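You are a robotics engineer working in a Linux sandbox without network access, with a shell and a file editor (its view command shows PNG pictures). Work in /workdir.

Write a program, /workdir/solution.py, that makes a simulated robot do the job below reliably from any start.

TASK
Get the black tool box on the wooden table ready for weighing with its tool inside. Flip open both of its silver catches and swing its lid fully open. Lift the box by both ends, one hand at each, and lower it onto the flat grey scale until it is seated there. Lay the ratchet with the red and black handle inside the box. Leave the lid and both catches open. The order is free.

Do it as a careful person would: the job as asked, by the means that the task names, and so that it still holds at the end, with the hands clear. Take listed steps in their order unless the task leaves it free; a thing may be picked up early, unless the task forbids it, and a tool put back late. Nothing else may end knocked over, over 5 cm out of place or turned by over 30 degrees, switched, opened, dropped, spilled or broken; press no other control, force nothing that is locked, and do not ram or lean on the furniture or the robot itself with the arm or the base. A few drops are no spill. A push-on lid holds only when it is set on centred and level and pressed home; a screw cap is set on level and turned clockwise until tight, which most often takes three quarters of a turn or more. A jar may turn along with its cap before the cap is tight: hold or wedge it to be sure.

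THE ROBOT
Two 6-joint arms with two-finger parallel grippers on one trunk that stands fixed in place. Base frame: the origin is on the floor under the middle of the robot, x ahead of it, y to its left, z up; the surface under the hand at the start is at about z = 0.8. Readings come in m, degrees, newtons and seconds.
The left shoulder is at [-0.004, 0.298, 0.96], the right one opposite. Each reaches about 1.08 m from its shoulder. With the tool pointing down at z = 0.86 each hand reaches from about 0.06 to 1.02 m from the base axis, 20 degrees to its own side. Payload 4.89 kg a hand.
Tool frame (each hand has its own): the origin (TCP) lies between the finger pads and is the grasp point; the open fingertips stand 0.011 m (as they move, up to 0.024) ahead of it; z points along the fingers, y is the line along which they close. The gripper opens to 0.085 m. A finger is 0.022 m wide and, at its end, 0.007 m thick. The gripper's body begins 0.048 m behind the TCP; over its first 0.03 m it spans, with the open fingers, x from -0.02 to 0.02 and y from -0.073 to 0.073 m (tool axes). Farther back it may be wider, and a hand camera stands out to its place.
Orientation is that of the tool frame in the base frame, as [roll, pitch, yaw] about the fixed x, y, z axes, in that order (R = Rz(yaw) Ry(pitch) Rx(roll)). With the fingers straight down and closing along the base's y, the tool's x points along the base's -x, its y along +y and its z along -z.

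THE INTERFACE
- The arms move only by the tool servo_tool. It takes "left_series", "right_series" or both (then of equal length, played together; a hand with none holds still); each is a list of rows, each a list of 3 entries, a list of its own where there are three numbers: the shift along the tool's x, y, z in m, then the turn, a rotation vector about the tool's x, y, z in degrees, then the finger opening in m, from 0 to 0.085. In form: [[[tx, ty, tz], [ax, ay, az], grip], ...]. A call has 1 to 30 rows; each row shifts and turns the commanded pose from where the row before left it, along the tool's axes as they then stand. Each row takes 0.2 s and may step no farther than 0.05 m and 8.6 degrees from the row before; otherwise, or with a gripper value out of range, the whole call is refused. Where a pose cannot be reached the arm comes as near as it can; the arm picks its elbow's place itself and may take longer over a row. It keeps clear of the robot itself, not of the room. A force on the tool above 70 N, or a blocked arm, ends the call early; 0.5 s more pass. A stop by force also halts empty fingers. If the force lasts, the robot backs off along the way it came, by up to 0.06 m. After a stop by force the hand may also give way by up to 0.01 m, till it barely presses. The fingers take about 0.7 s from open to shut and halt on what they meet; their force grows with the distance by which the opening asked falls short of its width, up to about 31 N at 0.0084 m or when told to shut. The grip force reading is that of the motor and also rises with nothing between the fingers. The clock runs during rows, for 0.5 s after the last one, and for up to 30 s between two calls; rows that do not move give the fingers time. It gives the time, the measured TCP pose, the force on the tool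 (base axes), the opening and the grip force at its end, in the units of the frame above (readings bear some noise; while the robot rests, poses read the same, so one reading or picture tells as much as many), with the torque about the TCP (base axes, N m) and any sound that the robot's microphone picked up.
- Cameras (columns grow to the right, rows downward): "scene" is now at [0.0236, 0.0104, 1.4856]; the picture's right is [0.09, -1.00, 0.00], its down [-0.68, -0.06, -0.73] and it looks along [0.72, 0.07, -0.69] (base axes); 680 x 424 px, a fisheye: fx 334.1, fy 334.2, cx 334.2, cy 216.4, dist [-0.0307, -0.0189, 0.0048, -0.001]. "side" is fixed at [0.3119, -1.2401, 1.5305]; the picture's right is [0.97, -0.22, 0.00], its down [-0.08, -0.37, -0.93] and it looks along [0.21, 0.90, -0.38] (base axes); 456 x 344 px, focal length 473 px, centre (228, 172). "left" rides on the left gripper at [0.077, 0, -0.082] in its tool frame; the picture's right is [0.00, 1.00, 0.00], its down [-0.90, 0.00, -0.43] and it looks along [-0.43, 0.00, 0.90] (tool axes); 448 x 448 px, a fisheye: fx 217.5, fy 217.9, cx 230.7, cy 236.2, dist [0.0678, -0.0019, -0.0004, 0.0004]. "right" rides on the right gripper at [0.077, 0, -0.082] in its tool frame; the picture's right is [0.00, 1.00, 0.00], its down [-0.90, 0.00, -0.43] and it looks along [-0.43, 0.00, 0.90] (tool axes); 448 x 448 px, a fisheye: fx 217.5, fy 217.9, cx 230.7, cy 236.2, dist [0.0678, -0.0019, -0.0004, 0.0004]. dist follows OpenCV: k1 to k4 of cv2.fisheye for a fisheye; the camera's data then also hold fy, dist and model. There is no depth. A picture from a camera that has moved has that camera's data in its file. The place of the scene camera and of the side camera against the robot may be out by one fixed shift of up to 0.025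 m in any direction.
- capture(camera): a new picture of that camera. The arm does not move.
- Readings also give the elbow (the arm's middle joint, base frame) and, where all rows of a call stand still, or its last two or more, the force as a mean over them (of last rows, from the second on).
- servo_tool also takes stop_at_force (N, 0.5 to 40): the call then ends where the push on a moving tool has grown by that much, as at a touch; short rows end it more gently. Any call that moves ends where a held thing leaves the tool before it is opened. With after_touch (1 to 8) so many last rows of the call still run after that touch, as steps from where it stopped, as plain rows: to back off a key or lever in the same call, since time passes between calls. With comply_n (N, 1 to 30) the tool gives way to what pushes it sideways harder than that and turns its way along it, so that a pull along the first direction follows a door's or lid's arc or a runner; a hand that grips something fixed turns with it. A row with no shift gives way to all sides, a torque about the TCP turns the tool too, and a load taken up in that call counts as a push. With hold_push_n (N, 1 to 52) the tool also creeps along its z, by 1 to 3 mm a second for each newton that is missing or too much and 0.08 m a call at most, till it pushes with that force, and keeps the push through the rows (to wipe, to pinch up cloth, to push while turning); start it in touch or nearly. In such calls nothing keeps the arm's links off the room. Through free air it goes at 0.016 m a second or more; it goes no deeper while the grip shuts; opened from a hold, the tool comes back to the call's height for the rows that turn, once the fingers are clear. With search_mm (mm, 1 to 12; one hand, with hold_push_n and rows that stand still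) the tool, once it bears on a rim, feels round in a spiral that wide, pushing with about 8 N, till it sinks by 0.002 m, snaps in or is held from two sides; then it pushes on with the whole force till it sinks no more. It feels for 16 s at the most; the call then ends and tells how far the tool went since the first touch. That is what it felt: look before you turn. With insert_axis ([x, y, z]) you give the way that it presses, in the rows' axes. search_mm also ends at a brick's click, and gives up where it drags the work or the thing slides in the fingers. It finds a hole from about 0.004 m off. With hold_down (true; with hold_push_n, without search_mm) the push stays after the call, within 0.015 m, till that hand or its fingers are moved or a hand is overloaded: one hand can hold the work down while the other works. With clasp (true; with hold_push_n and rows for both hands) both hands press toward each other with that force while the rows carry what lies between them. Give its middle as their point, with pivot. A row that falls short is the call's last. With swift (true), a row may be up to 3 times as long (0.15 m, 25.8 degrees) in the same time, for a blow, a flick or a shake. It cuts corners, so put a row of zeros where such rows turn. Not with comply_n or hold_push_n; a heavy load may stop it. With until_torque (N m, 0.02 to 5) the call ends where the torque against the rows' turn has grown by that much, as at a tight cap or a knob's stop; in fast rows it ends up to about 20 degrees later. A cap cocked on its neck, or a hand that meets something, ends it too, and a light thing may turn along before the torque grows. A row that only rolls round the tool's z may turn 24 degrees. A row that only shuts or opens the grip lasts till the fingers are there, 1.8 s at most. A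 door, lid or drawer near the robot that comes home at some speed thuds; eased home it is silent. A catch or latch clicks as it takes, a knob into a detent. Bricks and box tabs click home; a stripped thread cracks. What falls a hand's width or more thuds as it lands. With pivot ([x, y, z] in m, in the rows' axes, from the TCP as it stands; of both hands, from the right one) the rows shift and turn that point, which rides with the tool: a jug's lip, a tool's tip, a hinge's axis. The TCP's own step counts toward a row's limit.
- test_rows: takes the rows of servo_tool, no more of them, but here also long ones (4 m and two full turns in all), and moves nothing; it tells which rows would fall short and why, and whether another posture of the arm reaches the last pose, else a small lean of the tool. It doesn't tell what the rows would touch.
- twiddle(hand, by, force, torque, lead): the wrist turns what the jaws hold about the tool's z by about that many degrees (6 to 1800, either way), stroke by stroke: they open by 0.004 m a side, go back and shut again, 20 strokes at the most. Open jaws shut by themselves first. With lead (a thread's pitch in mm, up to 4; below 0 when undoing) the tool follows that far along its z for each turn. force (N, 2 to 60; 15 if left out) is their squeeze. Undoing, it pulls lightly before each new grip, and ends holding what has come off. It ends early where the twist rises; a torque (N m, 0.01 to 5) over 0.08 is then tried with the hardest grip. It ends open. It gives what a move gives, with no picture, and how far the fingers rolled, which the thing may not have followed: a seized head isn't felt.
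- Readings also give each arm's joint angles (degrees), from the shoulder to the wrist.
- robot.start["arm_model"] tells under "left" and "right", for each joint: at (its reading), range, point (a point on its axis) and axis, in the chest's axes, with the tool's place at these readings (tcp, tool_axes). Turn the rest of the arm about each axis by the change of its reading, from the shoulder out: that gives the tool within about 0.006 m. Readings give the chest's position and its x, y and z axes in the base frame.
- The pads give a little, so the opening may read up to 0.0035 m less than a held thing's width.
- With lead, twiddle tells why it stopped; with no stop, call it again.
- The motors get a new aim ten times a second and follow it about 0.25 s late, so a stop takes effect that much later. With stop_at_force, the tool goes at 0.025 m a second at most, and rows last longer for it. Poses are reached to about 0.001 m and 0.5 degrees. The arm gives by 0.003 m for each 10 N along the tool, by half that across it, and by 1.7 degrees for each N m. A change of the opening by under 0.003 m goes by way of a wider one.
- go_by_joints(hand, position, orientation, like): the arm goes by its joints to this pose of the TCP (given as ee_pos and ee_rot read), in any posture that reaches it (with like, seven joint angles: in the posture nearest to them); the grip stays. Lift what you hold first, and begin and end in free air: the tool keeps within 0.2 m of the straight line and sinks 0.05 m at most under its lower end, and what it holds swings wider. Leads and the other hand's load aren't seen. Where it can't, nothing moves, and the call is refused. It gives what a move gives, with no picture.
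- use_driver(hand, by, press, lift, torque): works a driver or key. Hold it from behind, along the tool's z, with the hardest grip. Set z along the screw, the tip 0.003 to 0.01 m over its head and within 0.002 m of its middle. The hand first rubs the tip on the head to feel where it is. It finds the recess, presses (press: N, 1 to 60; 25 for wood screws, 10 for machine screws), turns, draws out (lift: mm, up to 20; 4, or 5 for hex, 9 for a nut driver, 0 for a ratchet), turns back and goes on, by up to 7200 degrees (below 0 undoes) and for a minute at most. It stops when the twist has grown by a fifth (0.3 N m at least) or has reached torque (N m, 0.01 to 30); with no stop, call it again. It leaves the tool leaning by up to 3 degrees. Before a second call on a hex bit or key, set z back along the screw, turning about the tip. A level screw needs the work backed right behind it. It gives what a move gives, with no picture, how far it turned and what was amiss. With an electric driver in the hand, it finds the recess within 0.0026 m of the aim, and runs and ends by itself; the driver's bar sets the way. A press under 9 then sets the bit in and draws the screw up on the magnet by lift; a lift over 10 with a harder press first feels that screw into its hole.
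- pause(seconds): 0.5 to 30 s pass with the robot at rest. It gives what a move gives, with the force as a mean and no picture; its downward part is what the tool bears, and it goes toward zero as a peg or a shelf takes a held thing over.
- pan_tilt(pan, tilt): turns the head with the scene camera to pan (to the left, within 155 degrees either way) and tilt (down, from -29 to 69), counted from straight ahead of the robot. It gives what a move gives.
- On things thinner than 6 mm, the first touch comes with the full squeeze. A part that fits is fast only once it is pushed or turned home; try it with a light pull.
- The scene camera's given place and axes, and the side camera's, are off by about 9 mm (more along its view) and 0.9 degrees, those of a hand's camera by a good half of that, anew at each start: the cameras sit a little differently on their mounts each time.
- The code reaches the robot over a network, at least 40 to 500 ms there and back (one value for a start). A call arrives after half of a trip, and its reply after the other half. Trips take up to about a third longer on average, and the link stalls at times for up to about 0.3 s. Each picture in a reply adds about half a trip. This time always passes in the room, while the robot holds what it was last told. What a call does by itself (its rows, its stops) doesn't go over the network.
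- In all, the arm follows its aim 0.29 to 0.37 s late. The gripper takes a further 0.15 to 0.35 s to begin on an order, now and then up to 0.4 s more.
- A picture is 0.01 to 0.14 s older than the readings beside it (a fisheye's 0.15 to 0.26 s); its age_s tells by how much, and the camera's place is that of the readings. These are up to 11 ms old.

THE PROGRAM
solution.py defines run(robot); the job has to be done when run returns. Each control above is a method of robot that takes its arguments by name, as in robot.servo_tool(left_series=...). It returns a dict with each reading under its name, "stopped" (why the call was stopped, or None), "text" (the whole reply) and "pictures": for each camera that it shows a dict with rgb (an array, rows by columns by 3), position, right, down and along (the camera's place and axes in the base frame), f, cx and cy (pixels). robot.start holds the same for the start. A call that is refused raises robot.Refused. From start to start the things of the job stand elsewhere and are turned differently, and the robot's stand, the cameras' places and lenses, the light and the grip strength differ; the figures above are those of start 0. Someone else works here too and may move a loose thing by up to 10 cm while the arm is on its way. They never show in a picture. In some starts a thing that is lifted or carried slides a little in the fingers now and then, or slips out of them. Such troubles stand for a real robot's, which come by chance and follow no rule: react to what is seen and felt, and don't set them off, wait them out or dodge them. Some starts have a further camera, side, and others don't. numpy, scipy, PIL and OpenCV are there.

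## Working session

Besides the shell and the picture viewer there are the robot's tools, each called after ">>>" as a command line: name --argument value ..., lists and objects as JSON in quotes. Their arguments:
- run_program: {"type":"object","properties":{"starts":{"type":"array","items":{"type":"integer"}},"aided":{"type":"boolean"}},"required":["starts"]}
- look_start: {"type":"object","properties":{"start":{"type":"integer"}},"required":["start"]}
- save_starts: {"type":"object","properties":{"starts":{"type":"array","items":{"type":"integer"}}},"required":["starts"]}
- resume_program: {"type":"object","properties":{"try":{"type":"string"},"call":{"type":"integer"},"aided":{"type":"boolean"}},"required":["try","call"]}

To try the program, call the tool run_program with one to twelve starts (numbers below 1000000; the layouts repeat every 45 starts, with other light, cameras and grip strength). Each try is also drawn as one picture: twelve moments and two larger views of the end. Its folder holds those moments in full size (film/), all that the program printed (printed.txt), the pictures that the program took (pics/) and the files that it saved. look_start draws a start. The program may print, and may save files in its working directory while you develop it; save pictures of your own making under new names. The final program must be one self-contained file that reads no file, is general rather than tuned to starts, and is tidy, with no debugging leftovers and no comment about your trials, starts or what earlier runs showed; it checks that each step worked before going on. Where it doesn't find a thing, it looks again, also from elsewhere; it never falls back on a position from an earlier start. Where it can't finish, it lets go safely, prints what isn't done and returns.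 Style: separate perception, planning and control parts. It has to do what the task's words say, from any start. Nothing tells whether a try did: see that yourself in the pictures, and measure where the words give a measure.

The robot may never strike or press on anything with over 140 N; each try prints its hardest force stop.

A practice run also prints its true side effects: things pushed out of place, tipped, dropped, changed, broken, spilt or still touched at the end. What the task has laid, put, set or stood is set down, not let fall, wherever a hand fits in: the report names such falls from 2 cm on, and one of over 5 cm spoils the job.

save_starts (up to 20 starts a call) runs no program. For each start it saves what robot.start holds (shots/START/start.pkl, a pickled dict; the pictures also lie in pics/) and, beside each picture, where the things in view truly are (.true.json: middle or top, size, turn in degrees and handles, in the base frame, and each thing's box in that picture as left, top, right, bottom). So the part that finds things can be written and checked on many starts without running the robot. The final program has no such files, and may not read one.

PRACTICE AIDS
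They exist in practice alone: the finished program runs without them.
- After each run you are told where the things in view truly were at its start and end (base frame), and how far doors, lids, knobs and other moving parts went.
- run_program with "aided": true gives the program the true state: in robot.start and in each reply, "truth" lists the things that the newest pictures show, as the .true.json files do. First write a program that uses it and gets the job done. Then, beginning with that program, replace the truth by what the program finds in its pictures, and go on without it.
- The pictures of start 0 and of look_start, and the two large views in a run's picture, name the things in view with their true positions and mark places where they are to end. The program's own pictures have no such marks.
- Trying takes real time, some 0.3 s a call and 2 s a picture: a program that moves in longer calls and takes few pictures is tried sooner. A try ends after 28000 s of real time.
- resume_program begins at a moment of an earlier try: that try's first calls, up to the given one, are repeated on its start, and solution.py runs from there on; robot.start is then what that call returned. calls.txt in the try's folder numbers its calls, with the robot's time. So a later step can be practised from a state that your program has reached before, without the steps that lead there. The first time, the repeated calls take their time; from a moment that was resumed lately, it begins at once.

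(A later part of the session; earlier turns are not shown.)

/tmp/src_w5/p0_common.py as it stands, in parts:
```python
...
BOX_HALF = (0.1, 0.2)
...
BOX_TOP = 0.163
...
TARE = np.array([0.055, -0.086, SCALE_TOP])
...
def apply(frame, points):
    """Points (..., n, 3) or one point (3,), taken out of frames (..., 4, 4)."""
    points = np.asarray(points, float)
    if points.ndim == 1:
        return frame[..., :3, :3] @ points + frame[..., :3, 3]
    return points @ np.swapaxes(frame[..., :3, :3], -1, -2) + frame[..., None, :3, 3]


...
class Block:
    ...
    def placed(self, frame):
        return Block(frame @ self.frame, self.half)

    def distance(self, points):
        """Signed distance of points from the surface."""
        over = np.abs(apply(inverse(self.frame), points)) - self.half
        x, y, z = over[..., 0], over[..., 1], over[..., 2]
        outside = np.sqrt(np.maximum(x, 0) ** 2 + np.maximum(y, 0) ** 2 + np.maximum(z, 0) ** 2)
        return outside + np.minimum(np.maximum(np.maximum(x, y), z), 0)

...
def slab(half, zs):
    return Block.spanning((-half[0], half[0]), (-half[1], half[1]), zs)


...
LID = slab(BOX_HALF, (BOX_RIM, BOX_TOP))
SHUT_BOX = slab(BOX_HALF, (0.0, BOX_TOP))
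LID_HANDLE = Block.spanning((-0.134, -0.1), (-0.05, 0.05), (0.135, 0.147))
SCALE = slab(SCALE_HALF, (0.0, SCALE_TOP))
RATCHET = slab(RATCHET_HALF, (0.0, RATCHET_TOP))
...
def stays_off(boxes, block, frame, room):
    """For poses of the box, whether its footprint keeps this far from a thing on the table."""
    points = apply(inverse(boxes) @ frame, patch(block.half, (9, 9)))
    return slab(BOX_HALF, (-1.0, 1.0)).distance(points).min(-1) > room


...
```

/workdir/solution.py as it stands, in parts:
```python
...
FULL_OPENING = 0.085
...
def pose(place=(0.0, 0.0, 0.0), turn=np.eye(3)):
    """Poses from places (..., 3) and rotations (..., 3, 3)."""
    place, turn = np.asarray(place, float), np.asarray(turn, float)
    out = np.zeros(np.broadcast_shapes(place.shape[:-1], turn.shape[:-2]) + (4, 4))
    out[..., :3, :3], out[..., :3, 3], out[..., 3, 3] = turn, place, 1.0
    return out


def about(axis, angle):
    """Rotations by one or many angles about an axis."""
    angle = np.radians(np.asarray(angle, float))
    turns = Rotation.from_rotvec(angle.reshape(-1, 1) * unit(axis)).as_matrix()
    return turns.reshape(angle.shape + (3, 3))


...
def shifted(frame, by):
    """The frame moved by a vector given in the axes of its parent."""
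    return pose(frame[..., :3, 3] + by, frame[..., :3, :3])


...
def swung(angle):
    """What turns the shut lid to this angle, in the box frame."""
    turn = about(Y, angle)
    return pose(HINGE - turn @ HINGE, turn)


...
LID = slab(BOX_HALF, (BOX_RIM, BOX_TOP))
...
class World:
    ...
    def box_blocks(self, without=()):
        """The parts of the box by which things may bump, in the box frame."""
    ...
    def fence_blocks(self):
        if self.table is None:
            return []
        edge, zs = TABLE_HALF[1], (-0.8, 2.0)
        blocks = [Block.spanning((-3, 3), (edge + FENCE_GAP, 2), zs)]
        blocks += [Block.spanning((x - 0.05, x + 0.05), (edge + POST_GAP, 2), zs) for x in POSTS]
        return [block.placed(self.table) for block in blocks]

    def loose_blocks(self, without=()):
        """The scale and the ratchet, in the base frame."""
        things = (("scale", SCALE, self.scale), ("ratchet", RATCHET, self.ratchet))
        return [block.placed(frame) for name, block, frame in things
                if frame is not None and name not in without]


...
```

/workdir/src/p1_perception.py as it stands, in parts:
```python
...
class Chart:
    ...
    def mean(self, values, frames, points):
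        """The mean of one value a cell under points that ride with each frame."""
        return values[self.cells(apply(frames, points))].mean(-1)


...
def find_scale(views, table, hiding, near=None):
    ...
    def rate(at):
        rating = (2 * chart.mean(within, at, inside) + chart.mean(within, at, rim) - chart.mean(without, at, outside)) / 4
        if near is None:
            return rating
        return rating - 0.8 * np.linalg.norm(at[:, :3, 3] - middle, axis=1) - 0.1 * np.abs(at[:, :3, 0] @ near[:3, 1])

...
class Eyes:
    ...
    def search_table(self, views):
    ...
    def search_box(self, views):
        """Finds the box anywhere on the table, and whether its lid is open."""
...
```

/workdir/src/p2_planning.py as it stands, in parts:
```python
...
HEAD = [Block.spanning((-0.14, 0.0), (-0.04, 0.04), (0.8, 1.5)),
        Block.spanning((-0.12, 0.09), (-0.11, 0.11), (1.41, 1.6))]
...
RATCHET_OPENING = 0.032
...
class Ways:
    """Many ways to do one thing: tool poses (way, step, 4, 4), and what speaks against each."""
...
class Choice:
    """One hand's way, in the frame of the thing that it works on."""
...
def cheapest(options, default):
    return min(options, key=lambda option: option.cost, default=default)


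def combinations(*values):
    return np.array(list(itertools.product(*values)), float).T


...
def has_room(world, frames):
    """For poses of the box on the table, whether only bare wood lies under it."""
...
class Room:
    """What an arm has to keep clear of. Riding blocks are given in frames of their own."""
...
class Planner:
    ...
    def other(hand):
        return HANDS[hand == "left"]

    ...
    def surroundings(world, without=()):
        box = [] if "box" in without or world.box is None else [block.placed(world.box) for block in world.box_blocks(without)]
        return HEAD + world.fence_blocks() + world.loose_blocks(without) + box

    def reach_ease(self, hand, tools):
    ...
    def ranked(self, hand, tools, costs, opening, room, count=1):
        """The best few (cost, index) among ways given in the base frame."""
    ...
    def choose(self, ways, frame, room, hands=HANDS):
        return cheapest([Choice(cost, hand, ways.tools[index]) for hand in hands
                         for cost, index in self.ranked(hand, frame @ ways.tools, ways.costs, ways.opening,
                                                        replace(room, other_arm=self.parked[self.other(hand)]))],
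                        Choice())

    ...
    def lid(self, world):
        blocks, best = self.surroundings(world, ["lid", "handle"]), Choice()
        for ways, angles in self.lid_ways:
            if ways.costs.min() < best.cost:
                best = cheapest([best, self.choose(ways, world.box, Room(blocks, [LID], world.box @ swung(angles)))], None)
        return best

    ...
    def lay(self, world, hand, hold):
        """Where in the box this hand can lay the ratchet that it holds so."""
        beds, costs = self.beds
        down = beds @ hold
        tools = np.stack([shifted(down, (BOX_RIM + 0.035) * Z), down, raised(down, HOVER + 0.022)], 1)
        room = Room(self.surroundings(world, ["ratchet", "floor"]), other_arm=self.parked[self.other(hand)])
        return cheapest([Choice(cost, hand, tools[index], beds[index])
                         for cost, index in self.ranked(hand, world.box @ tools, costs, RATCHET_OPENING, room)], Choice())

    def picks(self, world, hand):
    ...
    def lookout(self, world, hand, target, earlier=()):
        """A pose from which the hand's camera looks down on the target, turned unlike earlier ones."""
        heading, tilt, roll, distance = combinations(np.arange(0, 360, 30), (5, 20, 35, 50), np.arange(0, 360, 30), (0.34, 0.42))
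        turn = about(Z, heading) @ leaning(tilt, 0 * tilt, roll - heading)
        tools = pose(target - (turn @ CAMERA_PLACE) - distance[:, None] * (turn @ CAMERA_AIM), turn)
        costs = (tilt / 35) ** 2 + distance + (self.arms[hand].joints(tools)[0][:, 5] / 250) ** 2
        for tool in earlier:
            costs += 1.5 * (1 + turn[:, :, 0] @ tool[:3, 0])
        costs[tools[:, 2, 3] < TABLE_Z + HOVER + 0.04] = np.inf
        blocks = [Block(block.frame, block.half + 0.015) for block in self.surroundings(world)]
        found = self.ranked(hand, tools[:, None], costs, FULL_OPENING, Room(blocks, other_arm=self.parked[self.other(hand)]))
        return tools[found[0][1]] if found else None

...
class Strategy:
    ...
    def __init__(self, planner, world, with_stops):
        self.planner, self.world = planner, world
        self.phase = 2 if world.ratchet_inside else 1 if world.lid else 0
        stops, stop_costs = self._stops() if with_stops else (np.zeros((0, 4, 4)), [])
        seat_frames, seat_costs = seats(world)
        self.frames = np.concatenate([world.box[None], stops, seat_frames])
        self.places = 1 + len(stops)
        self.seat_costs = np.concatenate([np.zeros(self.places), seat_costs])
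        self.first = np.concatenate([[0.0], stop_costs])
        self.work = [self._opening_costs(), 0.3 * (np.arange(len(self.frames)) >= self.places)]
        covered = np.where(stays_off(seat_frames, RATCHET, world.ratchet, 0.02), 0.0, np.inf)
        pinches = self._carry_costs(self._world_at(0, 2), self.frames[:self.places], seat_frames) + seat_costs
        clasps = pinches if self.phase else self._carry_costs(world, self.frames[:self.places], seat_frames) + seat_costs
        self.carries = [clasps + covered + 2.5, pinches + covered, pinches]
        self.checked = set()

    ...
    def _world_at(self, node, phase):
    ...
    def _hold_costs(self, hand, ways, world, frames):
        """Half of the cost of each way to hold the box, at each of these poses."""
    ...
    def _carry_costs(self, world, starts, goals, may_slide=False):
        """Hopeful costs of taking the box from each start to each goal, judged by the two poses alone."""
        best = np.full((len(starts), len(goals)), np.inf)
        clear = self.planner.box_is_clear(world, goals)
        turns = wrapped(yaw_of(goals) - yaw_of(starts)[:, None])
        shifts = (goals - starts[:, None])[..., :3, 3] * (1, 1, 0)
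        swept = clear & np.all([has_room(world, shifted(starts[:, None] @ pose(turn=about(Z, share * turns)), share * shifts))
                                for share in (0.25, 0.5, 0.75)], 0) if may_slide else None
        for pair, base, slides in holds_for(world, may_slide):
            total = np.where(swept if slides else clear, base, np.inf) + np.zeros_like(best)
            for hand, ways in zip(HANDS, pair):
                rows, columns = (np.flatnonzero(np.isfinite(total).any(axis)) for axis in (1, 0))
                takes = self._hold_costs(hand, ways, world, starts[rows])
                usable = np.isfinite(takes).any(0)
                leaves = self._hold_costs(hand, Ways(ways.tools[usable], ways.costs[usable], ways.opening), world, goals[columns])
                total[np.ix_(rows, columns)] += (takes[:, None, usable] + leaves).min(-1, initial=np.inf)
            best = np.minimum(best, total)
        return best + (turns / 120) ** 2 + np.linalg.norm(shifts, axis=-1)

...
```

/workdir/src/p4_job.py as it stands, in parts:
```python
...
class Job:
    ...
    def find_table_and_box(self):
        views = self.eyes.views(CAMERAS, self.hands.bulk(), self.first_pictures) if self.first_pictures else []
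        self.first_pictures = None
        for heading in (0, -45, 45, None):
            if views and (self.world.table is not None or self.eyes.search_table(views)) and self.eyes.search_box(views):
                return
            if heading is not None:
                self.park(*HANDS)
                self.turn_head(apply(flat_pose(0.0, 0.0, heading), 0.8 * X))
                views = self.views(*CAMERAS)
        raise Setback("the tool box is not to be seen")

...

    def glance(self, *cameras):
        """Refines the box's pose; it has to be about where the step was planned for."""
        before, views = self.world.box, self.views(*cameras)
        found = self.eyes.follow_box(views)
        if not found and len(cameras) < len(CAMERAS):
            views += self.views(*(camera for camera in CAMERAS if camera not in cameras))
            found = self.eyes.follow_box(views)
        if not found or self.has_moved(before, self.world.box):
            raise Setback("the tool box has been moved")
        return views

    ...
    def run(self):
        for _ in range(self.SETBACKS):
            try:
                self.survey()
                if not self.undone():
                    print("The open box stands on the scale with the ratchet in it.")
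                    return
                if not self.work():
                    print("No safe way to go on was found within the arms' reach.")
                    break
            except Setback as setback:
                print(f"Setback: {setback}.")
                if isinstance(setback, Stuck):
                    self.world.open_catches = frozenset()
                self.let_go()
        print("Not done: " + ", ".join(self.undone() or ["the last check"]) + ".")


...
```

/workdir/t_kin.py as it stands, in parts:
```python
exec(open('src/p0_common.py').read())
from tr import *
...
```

```bash
cd /workdir && cat src/p1* | tail -n +301
```

```text
            for place in np.linspace(-length, length, int(2 * length / spacing) + 1 if length > 0 else 0):
                rows.append([*((normals[0] + normals[1]) * block.half + place * np.eye(3)[along]),
                             *np.eye(3)[along], *inward, outline])
    rows, turn = np.reshape(rows, (-1, 10)), block.frame[:3, :3].T
    return apply(block.frame, rows[:, :3]), rows[:, 3:6] @ turn, rows[:, 6:9] @ turn, rows[:, 9] > 0


@dataclass
class Edges:
    """Where one view shows the edges of one thing."""
    view: View
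    thing: str
    points: np.ndarray          # in the thing's frame
    normals: np.ndarray         # in the picture
    pixels: np.ndarray
    spread: np.ndarray          # px
    sought: int                 # how many points could have shown an edge


def find_edges(view, thing, frame, parts, hiding, reach):
    """Looks across each expected edge, up to reach (m) away, for the real one."""
    eye = apply(inverse(frame), view.eye[:3, 3])
    found = [edge_samples(part, eye, 0.04 if thing == "table" else 0.015, part is SHUT_BOX) for part in parts]
    points, along, inward, outline = (np.concatenate(column) for column in zip(*found))
    keep = view.sees(apply(frame, points), hiding)
    if thing == "table":
        keep &= points[:, 2] > -0.001
    points, along, inward, outline = points[keep], along[keep], inward[keep], outline[keep]
    middle, ahead, within = (view.pixels(apply(frame, points + 0.002 * way)) for way in (0, along, inward))
    tangents = unit(ahead - middle)
    normals = tangents[:, ::-1] * (1, -1)
    normals *= -np.sign(((within - middle) * normals).sum(1, keepdims=True))
    zoom = view.focal[0] / np.linalg.norm(points - eye, axis=1)
    window = np.clip(reach * zoom, 2.0, 30.0)[:, None]
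    offsets = np.arange(-34.0, 34.1, 0.5)
    scan = middle[:, None] + offsets[:, None] * normals[:, None]
    colours = np.mean([view.sample(view.rgb, scan + s * tangents[:, None]) for s in (-1.5, 0, 1.5)], 0)
    classes, clear = view.sample(view.classes, scan), view.sample(view.open, scan) > 0.99
    own = classes[..., WOOD] if thing == "table" else classes[..., DARK] + classes[..., GREY]
    own = np.where(outline[:, None], own, classes[..., BRIGHTNESS] / 0.6)
    slope = np.linalg.norm(colours[:, 9:-7] - colours[:, 7:-9], axis=-1)
    strength = slope * ramp(own[:, 3:-13] - own[:, 13:-3], 0.3, 0.7) * clear[:, 3:-13] * clear[:, 13:-3]
    strength *= ramp(np.abs(offsets[8:-8]) / window, 1.0, 0.8) * (1 - 0.015 * np.abs(offsets[8:-8]))
    around = np.clip(strength.argmax(1)[:, None] + np.arange(-2, 3), 0, slope.shape[1] - 1)
    weights = np.take_along_axis(slope, around, 1) ** 2 + 1e-9
    offset = (offsets[8:-8][around] * weights).sum(1) / weights.sum(1)
    good = strength.max(1, initial=0) > 5
    by_wood = classes[:, np.abs(offsets) < 4, WOOD].max(1, initial=0) > 0.5
    return Edges(view, thing, points[good], normals[good], (middle + offset[:, None] * normals)[good],
                 np.hypot(1.3, 0.002 * zoom[good]), (good | by_wood).sum())


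class Tracker:
    """Poses of the table and the box and the cameras' mounting errors, estimated together.

    Each picture's edges update one Gaussian estimate, so views from different
    hand poses calibrate the cameras as the job goes on.
    """

    SLOTS = {"table": slice(0, 3), "box": slice(3, 6),
             "scene": slice(6, 12), "left": slice(12, 18), "right": slice(18, 24)}
    UNKNOWN = (0.03, 0.03, 5.0)
    MOUNTS = {"scene": [0.014] * 3 + [0.8] * 3, "left": [0.004] * 3 + [0.45] * 3, "right": [0.004] * 3 + [0.45] * 3}

    def __init__(self):
        self.state = np.zeros(24)
        self.covariance = np.diag(np.concatenate([self.UNKNOWN, self.UNKNOWN, *self.MOUNTS.values()]) ** 2)

    def copy(self):
        twin = Tracker()
        twin.state, twin.covariance = self.state.copy(), self.covariance.copy()
        return twin

    def loosen(self, name, spread):
        slot = self.SLOTS[name]
        self.covariance[slot, slot] += np.diag(np.square(spread))

    def put(self, thing, frame):
        self.state[self.SLOTS[thing]] = (*frame[:2, 3], yaw_of(frame))
        self.loosen(thing, self.UNKNOWN)

    def frame(self, thing, z=TABLE_Z, state=None):
        return flat_pose(*(self.state if state is None else state)[self.SLOTS[thing]], z)

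    def eye(self, view, state=None):
        error = (self.state if state is None else state)[self.SLOTS[view.camera]]
        return view.stated @ pose(error[:3], Rotation.from_rotvec(error[3:], degrees=True).as_matrix())

    def box_spread(self):
        """How far off the ends of the box may be."""
        variances = np.diag(self.covariance)[self.SLOTS["box"]]
        return np.sqrt(variances[:2].max() + variances[2] * np.radians(BOX_HALF[1]) ** 2)

    def _misses(self, edges, z, state):
        frame = self.frame(edges.thing, z if edges.thing == "box" else TABLE_Z, state)
        pixels = edges.view.pixels(apply(frame, edges.points), self.eye(edges.view, state))
        return ((pixels - edges.pixels) * edges.normals).sum(1)

    def _all_edges(self, views, world, z, reach):
        top = slab(TABLE_HALF, (-0.03, 0.0))
        parts = [] if world.box is None else [BODY, LID.placed(swung(world.lid))] if world.lid else [SHUT_BOX]
        box = self.frame("box", z)
        hiding = [part.placed(box) for part in parts]
        for view in views:
            view.eye = self.eye(view)
            yield find_edges(view, "table", self.frame("table"), [top], hiding, reach)
            if parts:
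                yield find_edges(view, "box", box, parts, hiding, reach)

    def update(self, views, world, reaches):
        """Fits the edges in the views; gives how many of the box's were met, and their share."""
        z = TABLE_Z if world.box is None else world.box[2, 3]
        prior, firmness = self.state.copy(), np.linalg.inv(self.covariance)
        for reach in reaches:
            found = list(self._all_edges(views, world, z, reach))
            slopes = [self._slopes(edges, z) for edges in found]
            misses = np.concatenate([self._misses(edges, z, self.state) for edges in found])
            slopes, spread = np.concatenate(slopes), np.concatenate([edges.spread for edges in found])
            step = np.zeros_like(prior)
            for tolerance in np.geomspace(max(reach * 200, 1.0), max(reach * 60, 0.7), 5):
                weights = 1 / (1 + ((misses + slopes @ step) / tolerance) ** 2) / spread ** 2
                information = firmness + slopes.T @ (weights[:, None] * slopes)
                step = np.linalg.solve(information, firmness @ (prior - self.state) - slopes.T @ (weights * misses))
            self.state = self.state + step
        self.covariance = np.linalg.inv(information)
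        for view in views:
            view.eye = self.eye(view)
        boxes = [edges for edges in found if edges.thing == "box"]
        met = sum((np.abs(self._misses(edges, z, self.state)) < edges.spread).sum() for edges in boxes)
        return met, met / max(1, sum(edges.sought for edges in boxes))

    def _slopes(self, edges, z):
        slopes = np.zeros((len(edges.points), len(self.state)))
        misses = self._misses(edges, z, self.state)
        for index in np.r_[self.SLOTS[edges.thing], self.SLOTS[edges.view.camera]]:
            nudged = self.state.copy()
            nudged[index] += 1e-4
            slopes[:, index] = (self._misses(edges, z, nudged) - misses) / 1e-4
        return slopes


class Eyes:
    """Takes pictures and keeps the world's poses up to date with them."""

    def __init__(self, robot, world):
        self.robot, self.world = robot, world
        self.tracker = Tracker()
        self.woods = dict.fromkeys(CAMERAS, USUAL_WOOD)

    def views(self, cameras, bulk, pictures=None):
        out = []
        for camera in cameras:
            picture = (pictures or self.robot.capture(camera=camera)["pictures"])[camera]
            view = View(camera, picture, bulk, self.woods[camera])
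            view.eye, self.woods[camera] = self.tracker.eye(view), view.wood
            out.append(view)
        return out

    def head_turned(self):
        self.tracker.loosen("scene", [0.005] * 3 + [0.1] * 3)

    def box_touched(self):
        self.tracker.loosen("box", (0.002, 0.002, 0.5))

    def box_carried(self, goal):
        self.tracker.put("box", goal)
        self._adopt(self.tracker, goal[2, 3])

    def _adopt(self, tracker, z=None, views=()):
        world, self.tracker = self.world, tracker
        world.table = tracker.frame("table")
        if z is not None:
            box = tracker.frame("box", z)
            if world.ratchet_inside:
                world.ratchet = box @ inverse(world.box) @ world.ratchet
            world.box = box
        for view in views:
            view.eye = tracker.eye(view)

    def search_table(self, views):
        table = find_table(views)
        if table is None:
            return False
        self.tracker.put("table", table)
        self.tracker.update(views, World(), (0.07, 0.04, 0.02, 0.01))
        self._adopt(self.tracker)
        return True

    def search_box(self, views):
        """Finds the box anywhere on the table, and whether its lid is open."""
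        world, best = self.world, (50, None, None)
        lids = (0.0, LID_OPEN) if len(world.open_catches) == 2 else (0.0,)
        guesses = box_guesses(views, world.table, BOX_RIM if world.lid else BOX_TOP)
        if world.box is not None:
            guesses = [facing_like(guess, world.box) for guess in guesses] + [world.box]
        for guess, lid in itertools.product(guesses, lids):
            seated = world.scale is not None and not stays_off(guess, SCALE, world.scale, 0.0)
            trial = replace(world, box=raised(guess, TABLE_Z + seated * SCALE_TOP), lid=lid)
            tracker = self.tracker.copy()
            tracker.put("box", guess)
            met, share = tracker.update(views, trial, (0.04, 0.025, 0.012, 0.006))
            if share > 0.4 and met > best[0]:
                best = met, tracker, trial
        if best[1] is None:
            return False
        world.lid = best[2].lid
        self._adopt(best[1], best[2].box[2, 3], views)
        return True

    def follow_box(self, views):
        """Refines the box's pose; tells whether the box is about where it was."""
        moved, stayed = self.tracker.copy(), self.tracker.copy()
        moved.loosen("box", (0.01, 0.01, 2.0))
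        met, share = moved.update(views, self.world, (0.025, 0.012, 0.006))
        if met < 15 or share < 0.4:
            return False
        distance, turn = apart(moved.frame("box"), self.tracker.frame("box"))
        is_near = distance + 0.002 * turn < 0.003 + 2 * self.tracker.box_spread()
        fits_as_well = stayed.update(views, self.world, (0.02, 0.01, 0.006, 0.004))[0] > 0.8 * met
        self._adopt(stayed if is_near or fits_as_well else moved, self.world.box[2, 3], views)
        return True

    def tell_front(self, views):
        """Turns the box's frame so that the handle is at its front; tells whether that is clear."""
        turned = self.world.box @ pose(turn=about(Z, 180))
        lead = handle_evidence(views, self.world.box) - handle_evidence(views, turned)
        if lead < 0:
            self.tracker.state[Tracker.SLOTS["box"]][2] += 180
            self._adopt(self.tracker, self.world.box[2, 3])
        return abs(lead) > 0.3

    def _hiding(self, box=None):
        return [block.placed(self.world.box if box is None else box) for block in self.world.box_blocks()]

    def search_scale(self, views, box=None):
        """Finds the scale; one that is partly hidden keeps its pose unless wood shows in its place."""
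        world = self.world
        hiding = [Block(block.frame, block.half + 0.01) for block in self._hiding(box)]
        if world.scale is not None:
            chart = Chart(views, world.scale[:3, 3], TABLE_Z + SCALE_TOP, 0.15, 0.004, hiding)
            top = patch(np.subtract(SCALE_HALF, 0.012), (12, 16))
            lit_wood = chart.classes[:, WOOD] * ramp(chart.classes[:, BRIGHTNESS], -0.55, -0.35)
            seen, bare = (chart.mean(values, world.scale, top) for values in (chart.seen, lit_wood))
            if seen < 0.85 and bare < 0.05:
                return True
        scale = find_scale(views, world.table, hiding, world.scale)
        if scale is not None:
            world.scale = scale
        return scale is not None

    def search_ratchet(self, views, near=None):
        """Finds the ratchet on the table, on the scale or in the open box."""
        world, hiding = self.world, self._hiding()
        within = slab(BOX_HALF, (-1.0, 1.0)).placed(world.box)
        middle, reach = (world.table[:3, 3], 0.8) if near is None else (near[:3, 3], 0.24)

        def outside(points):
            return on_table(world.table, points, -0.03) & (within.distance(points) > 0)

        rating, found = find_ratchet(views, middle, reach, TABLE_Z, outside, hiding)
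        if rating > 0.3 and SCALE.placed(world.scale).distance(apply(found, (RATCHET_GRIP, 0.0, 0.009))) < 0:
            rating, found = find_ratchet(views, found[:3, 3], 0.24, TABLE_Z + SCALE_TOP, outside, hiding)
        fits = [(rating, found, False)]
        if world.lid:
            fits.append((*find_ratchet(views, world.box[:3, 3], 0.24, world.box[2, 3] + BOX_WALL,
                                       lambda at: within.distance(at) < 0, hiding), True))
        rating, found, inside = max(fits, key=lambda fit: fit[0])
        if rating > 0.3:
            world.ratchet, world.ratchet_inside = found, inside
        return rating > 0.3

    def chart_bare_wood(self, views):
        chart = Chart(views, self.world.table[:3, 3], TABLE_Z, 0.85, 0.01, self._hiding())
        beneath = slab(np.add(BOX_HALF, 0.035), (-1, 1)).placed(self.world.box).distance(chart.points) < 0
        earlier = False if self.world.bare is None else self.world.bare(chart.points)
        wood = np.where(chart.seen, chart.classes[:, WOOD] > 0.4, earlier)
        bare = (wood | beneath) & on_table(self.world.table, chart.points)
        self.world.bare = lambda points: bare[chart.cells(points)]
```

```bash
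cd /workdir && cp -r src /tmp/src_w6 && python3 - <<'EOF'
import re
p='src/p4_job.py'
s=open(p).read()
s=s.replace('''                    print("The open box stands on the scale with the ratchet in it.")
                    return
''','''                    print("The open box stands on the scale with the ratchet in it.")
                    if self.covers_button():
                        print("It lies over the scale's button.")
                    return
''')
s=s.replace('''    def glance(self, *cameras):''','''    def covers_button(self):
        return FOOTPRINT.placed(self.world.box).distance(apply(self.world.scale, TARE)) < 0

    def glance(self, *cameras):''')
open(p,'w').write(s)
p='src/p0_common.py'
s=open(p).read()
s=s.replace('''SHUT_BOX = slab(BOX_HALF, (0.0, BOX_TOP))
''','''SHUT_BOX = slab(BOX_HALF, (0.0, BOX_TOP))
FOOTPRINT = slab(BOX_HALF, (-1.0, 1.0))
''')
s=s.replace("return slab(BOX_HALF, (-1.0, 1.0)).distance(points)","return FOOTPRINT.distance(points)")
open(p,'w').write(s)
for p in ('src/p1_perception.py','src/p2_planning.py'):
    s=open(p).read()
    s=s.replace("slab(BOX_HALF, (-1.0, 1.0))","FOOTPRINT")
    open(p,'w').write(s)
EOF
./build.sh && python3 - <<'EOF'
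import ast,collections,re
src=open('/workdir/solution.py').read()
t=ast.parse(src)
names=collections.Counter(re.findall(r'[A-Za-z_][A-Za-z_0-9]*',src))
defs=set()
for n in ast.walk(t):
    if isinstance(n,(ast.FunctionDef,ast.ClassDef)): defs.add(n.name)
    if isinstance(n,ast.Name) and isinstance(n.ctx,ast.Store): defs.add(n.id)
    if isinstance(n,ast.Attribute) and isinstance(n.ctx,ast.Store): defs.add(n.attr)
    if isinstance(n,ast.arg): defs.add(n.arg)
print('once:',[d for d in defs if names[d]==1])
# unused locals per function
for f in ast.walk(t):
    if isinstance(f,ast.FunctionDef):
        st={n.id for n in ast.walk(f) if isinstance(n,ast.Name) and isinstance(n.ctx,ast.Store)}|{a.arg for a in f.args.args}
        ld={n.id for n in ast.walk(f) if isinstance(n,ast.Name) and isinstance(n.ctx,ast.Load)}
        u=st-ld-{'_','self'}
        if u: print(f.name,u)
for i,l in enumerate(src.split('\n'),1):
    if len(l)>120: print(i,len(l))
EOF
```

```text
2247 solution.py
once: []
652 122
1289 127
1349 123
1363 122
1402 129
1410 125
1518 121
1557 126
1565 130
2016 121
```

```bash
cd /workdir && python3 - <<'EOF'
def rep(p,a,b):
    s=open(p).read(); assert s.count(a)==1,(p,a,s.count(a)); open(p,'w').write(s.replace(a,b))
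P1,P2,P4='src/p1_perception.py','src/p2_planning.py','src/p4_job.py'
rep(P1,'''        rating = (2 * chart.mean(within, at, inside) + chart.mean(within, at, rim) - chart.mean(without, at, outside)) / 4
''','''        rating = (2 * chart.mean(within, at, inside) + chart.mean(within, at, rim)
                  - chart.mean(without, at, outside)) / 4
''')
rep(P2,'''        box = [] if "box" in without or world.box is None else [block.placed(world.box) for block in world.box_blocks(without)]
        return HEAD + world.fence_blocks() + world.loose_blocks(without) + box
''','''        parts = [] if "box" in without or world.box is None else world.box_blocks(without)
        return HEAD + world.fence_blocks() + world.loose_blocks(without) + [part.placed(world.box) for part in parts]
''')
rep(P2,'''                best = cheapest([best, self.choose(ways, world.box, Room(blocks, [LID], world.box @ swung(angles)))], None)
''','''                room = Room(blocks, [LID], world.box @ swung(angles))
                best = cheapest([best, self.choose(ways, world.box, room)], None)
''')
rep(P2,'''        return cheapest([Choice(cost, hand, tools[index], beds[index])
                         for cost, index in self.ranked(hand, world.box @ tools, costs, RATCHET_OPENING, room)], Choice())
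''','''        found = self.ranked(hand, world.box @ tools, costs, RATCHET_OPENING, room)
        return cheapest([Choice(cost, hand, tools[index], beds[index]) for cost, index in found], Choice())
''')
rep(P2,'''        heading, tilt, roll, distance = combinations(np.arange(0, 360, 30), (5, 20, 35, 50), np.arange(0, 360, 30), (0.34, 0.42))
''','''        around = np.arange(0, 360, 30)
        heading, tilt, roll, distance = combinations(around, (5, 20, 35, 50), around, (0.34, 0.42))
''')
rep(P2,'''        found = self.ranked(hand, tools[:, None], costs, FULL_OPENING, Room(blocks, other_arm=self.parked[self.other(hand)]))
''','''        room = Room(blocks, other_arm=self.parked[self.other(hand)])
        found = self.ranked(hand, tools[:, None], costs, FULL_OPENING, room)
''')
rep(P2,'''        pinches = self._carry_costs(self._world_at(0, 2), self.frames[:self.places], seat_frames) + seat_costs
        clasps = pinches if self.phase else self._carry_costs(world, self.frames[:self.places], seat_frames) + seat_costs
''','''        starts = self.frames[:self.places]
        pinches = self._carry_costs(self._world_at(0, 2), starts, seat_frames) + seat_costs
        clasps = pinches if self.phase else self._carry_costs(world, starts, seat_frames) + seat_costs
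''')
rep(P2,'''        swept = clear & np.all([has_room(world, shifted(starts[:, None] @ pose(turn=about(Z, share * turns)), share * shifts))
                                for share in (0.25, 0.5, 0.75)], 0) if may_slide else None
''','''        passed = (shifted(starts[:, None] @ pose(turn=about(Z, share * turns)), share * shifts)
                  for share in (0.25, 0.5, 0.75))
        swept = clear & np.all([has_room(world, frames) for frames in passed], 0) if may_slide else None
''')
rep(P2,'''                leaves = self._hold_costs(hand, Ways(ways.tools[usable], ways.costs[usable], ways.opening), world, goals[columns])
''','''                kept = Ways(ways.tools[usable], ways.costs[usable], ways.opening)
                leaves = self._hold_costs(hand, kept, world, goals[columns])
''')
rep(P4,'''            if views and (self.world.table is not None or self.eyes.search_table(views)) and self.eyes.search_box(views):
                return
''','''            has_table = views and (self.world.table is not None or self.eyes.search_table(views))
            if has_table and self.eyes.search_box(views):
                return
''')
EOF
./build.sh && awk 'length>120' solution.py; sed -n 1,40p t3.py; (time python3 t3.py 0 8 12 31 44) 2>&1 | tail -20
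```

```text
2255 solution.py
from lib import *
r=start(0); P=Planner({h:Arm(h,r) for h in HANDS})
_s=Strategy.search; log=[]
def search(self):
    p=_s(self); log.append('%.1f(n%d c%d)'%(p.cost,len(self.frames),len(self.checked))); return p
Strategy.search=search
for s in (list(map(int,sys.argv[1:])) or range(45)):
    t0=time.time(); w=true_world(s); w.bare=fake_bare(w); log.clear()
    steps=plan_steps(P,w)
    print('%2d %.2f %5.2f %4.0f'%(s,*w.box[:2,3],yaw_of(w.box)),describe(P,w,steps),*log,'%.0fs'%(time.time()-t0),flush=True)
 0 0.88  0.01  151 clasp[3.0 L-30,18R-0,-28→0.36,-0.05,180] open[0.0 0.0 0.3@103] pinch[1.6 L30,0R30,0→S 0.58,0.17,149] rat[0.0] 11.6(n63 c9) 5.9(n528 c68) 13s
 8 0.93 -0.17   85 SLIDE[6.3 L-21,-28R18,-0→0.81,-0.05,30] open[0.0 0.0 1.2@103] rat[0.2] pinch[6.9 L30,-20R30,20→S 0.96,0.18,-9] inf(n63 c0) 27.3(n111 c62) inf(n63 c0) 3s
12 0.67 -0.18   -6 open[0.0 0.0 0.3@103] rat[0.2] pinch[1.0 L0,0R0,0→S 0.35,-0.18,-10] 1.9(n63 c3) 1s
31 0.68  0.17    0 open[0.0 0.0 0.4@103] rat[0.0] pinch[1.0 L0,0R0,0→S 0.42,0.07,-52] 2.0(n63 c3) 1s
44 0.90  0.23  144 SLIDE[7.3 L-28,0R33,-55→0.86,0.10,150] clasp[2.1 L-30,18R-0,-28→S 0.56,-0.01,118] open[0.0 0.0 0.3@103] rat[0.0] inf(n63 c0) 12.8(n291 c61) 5s

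real	0m24.141s
user	0m23.381s
sys	0m0.752s
```

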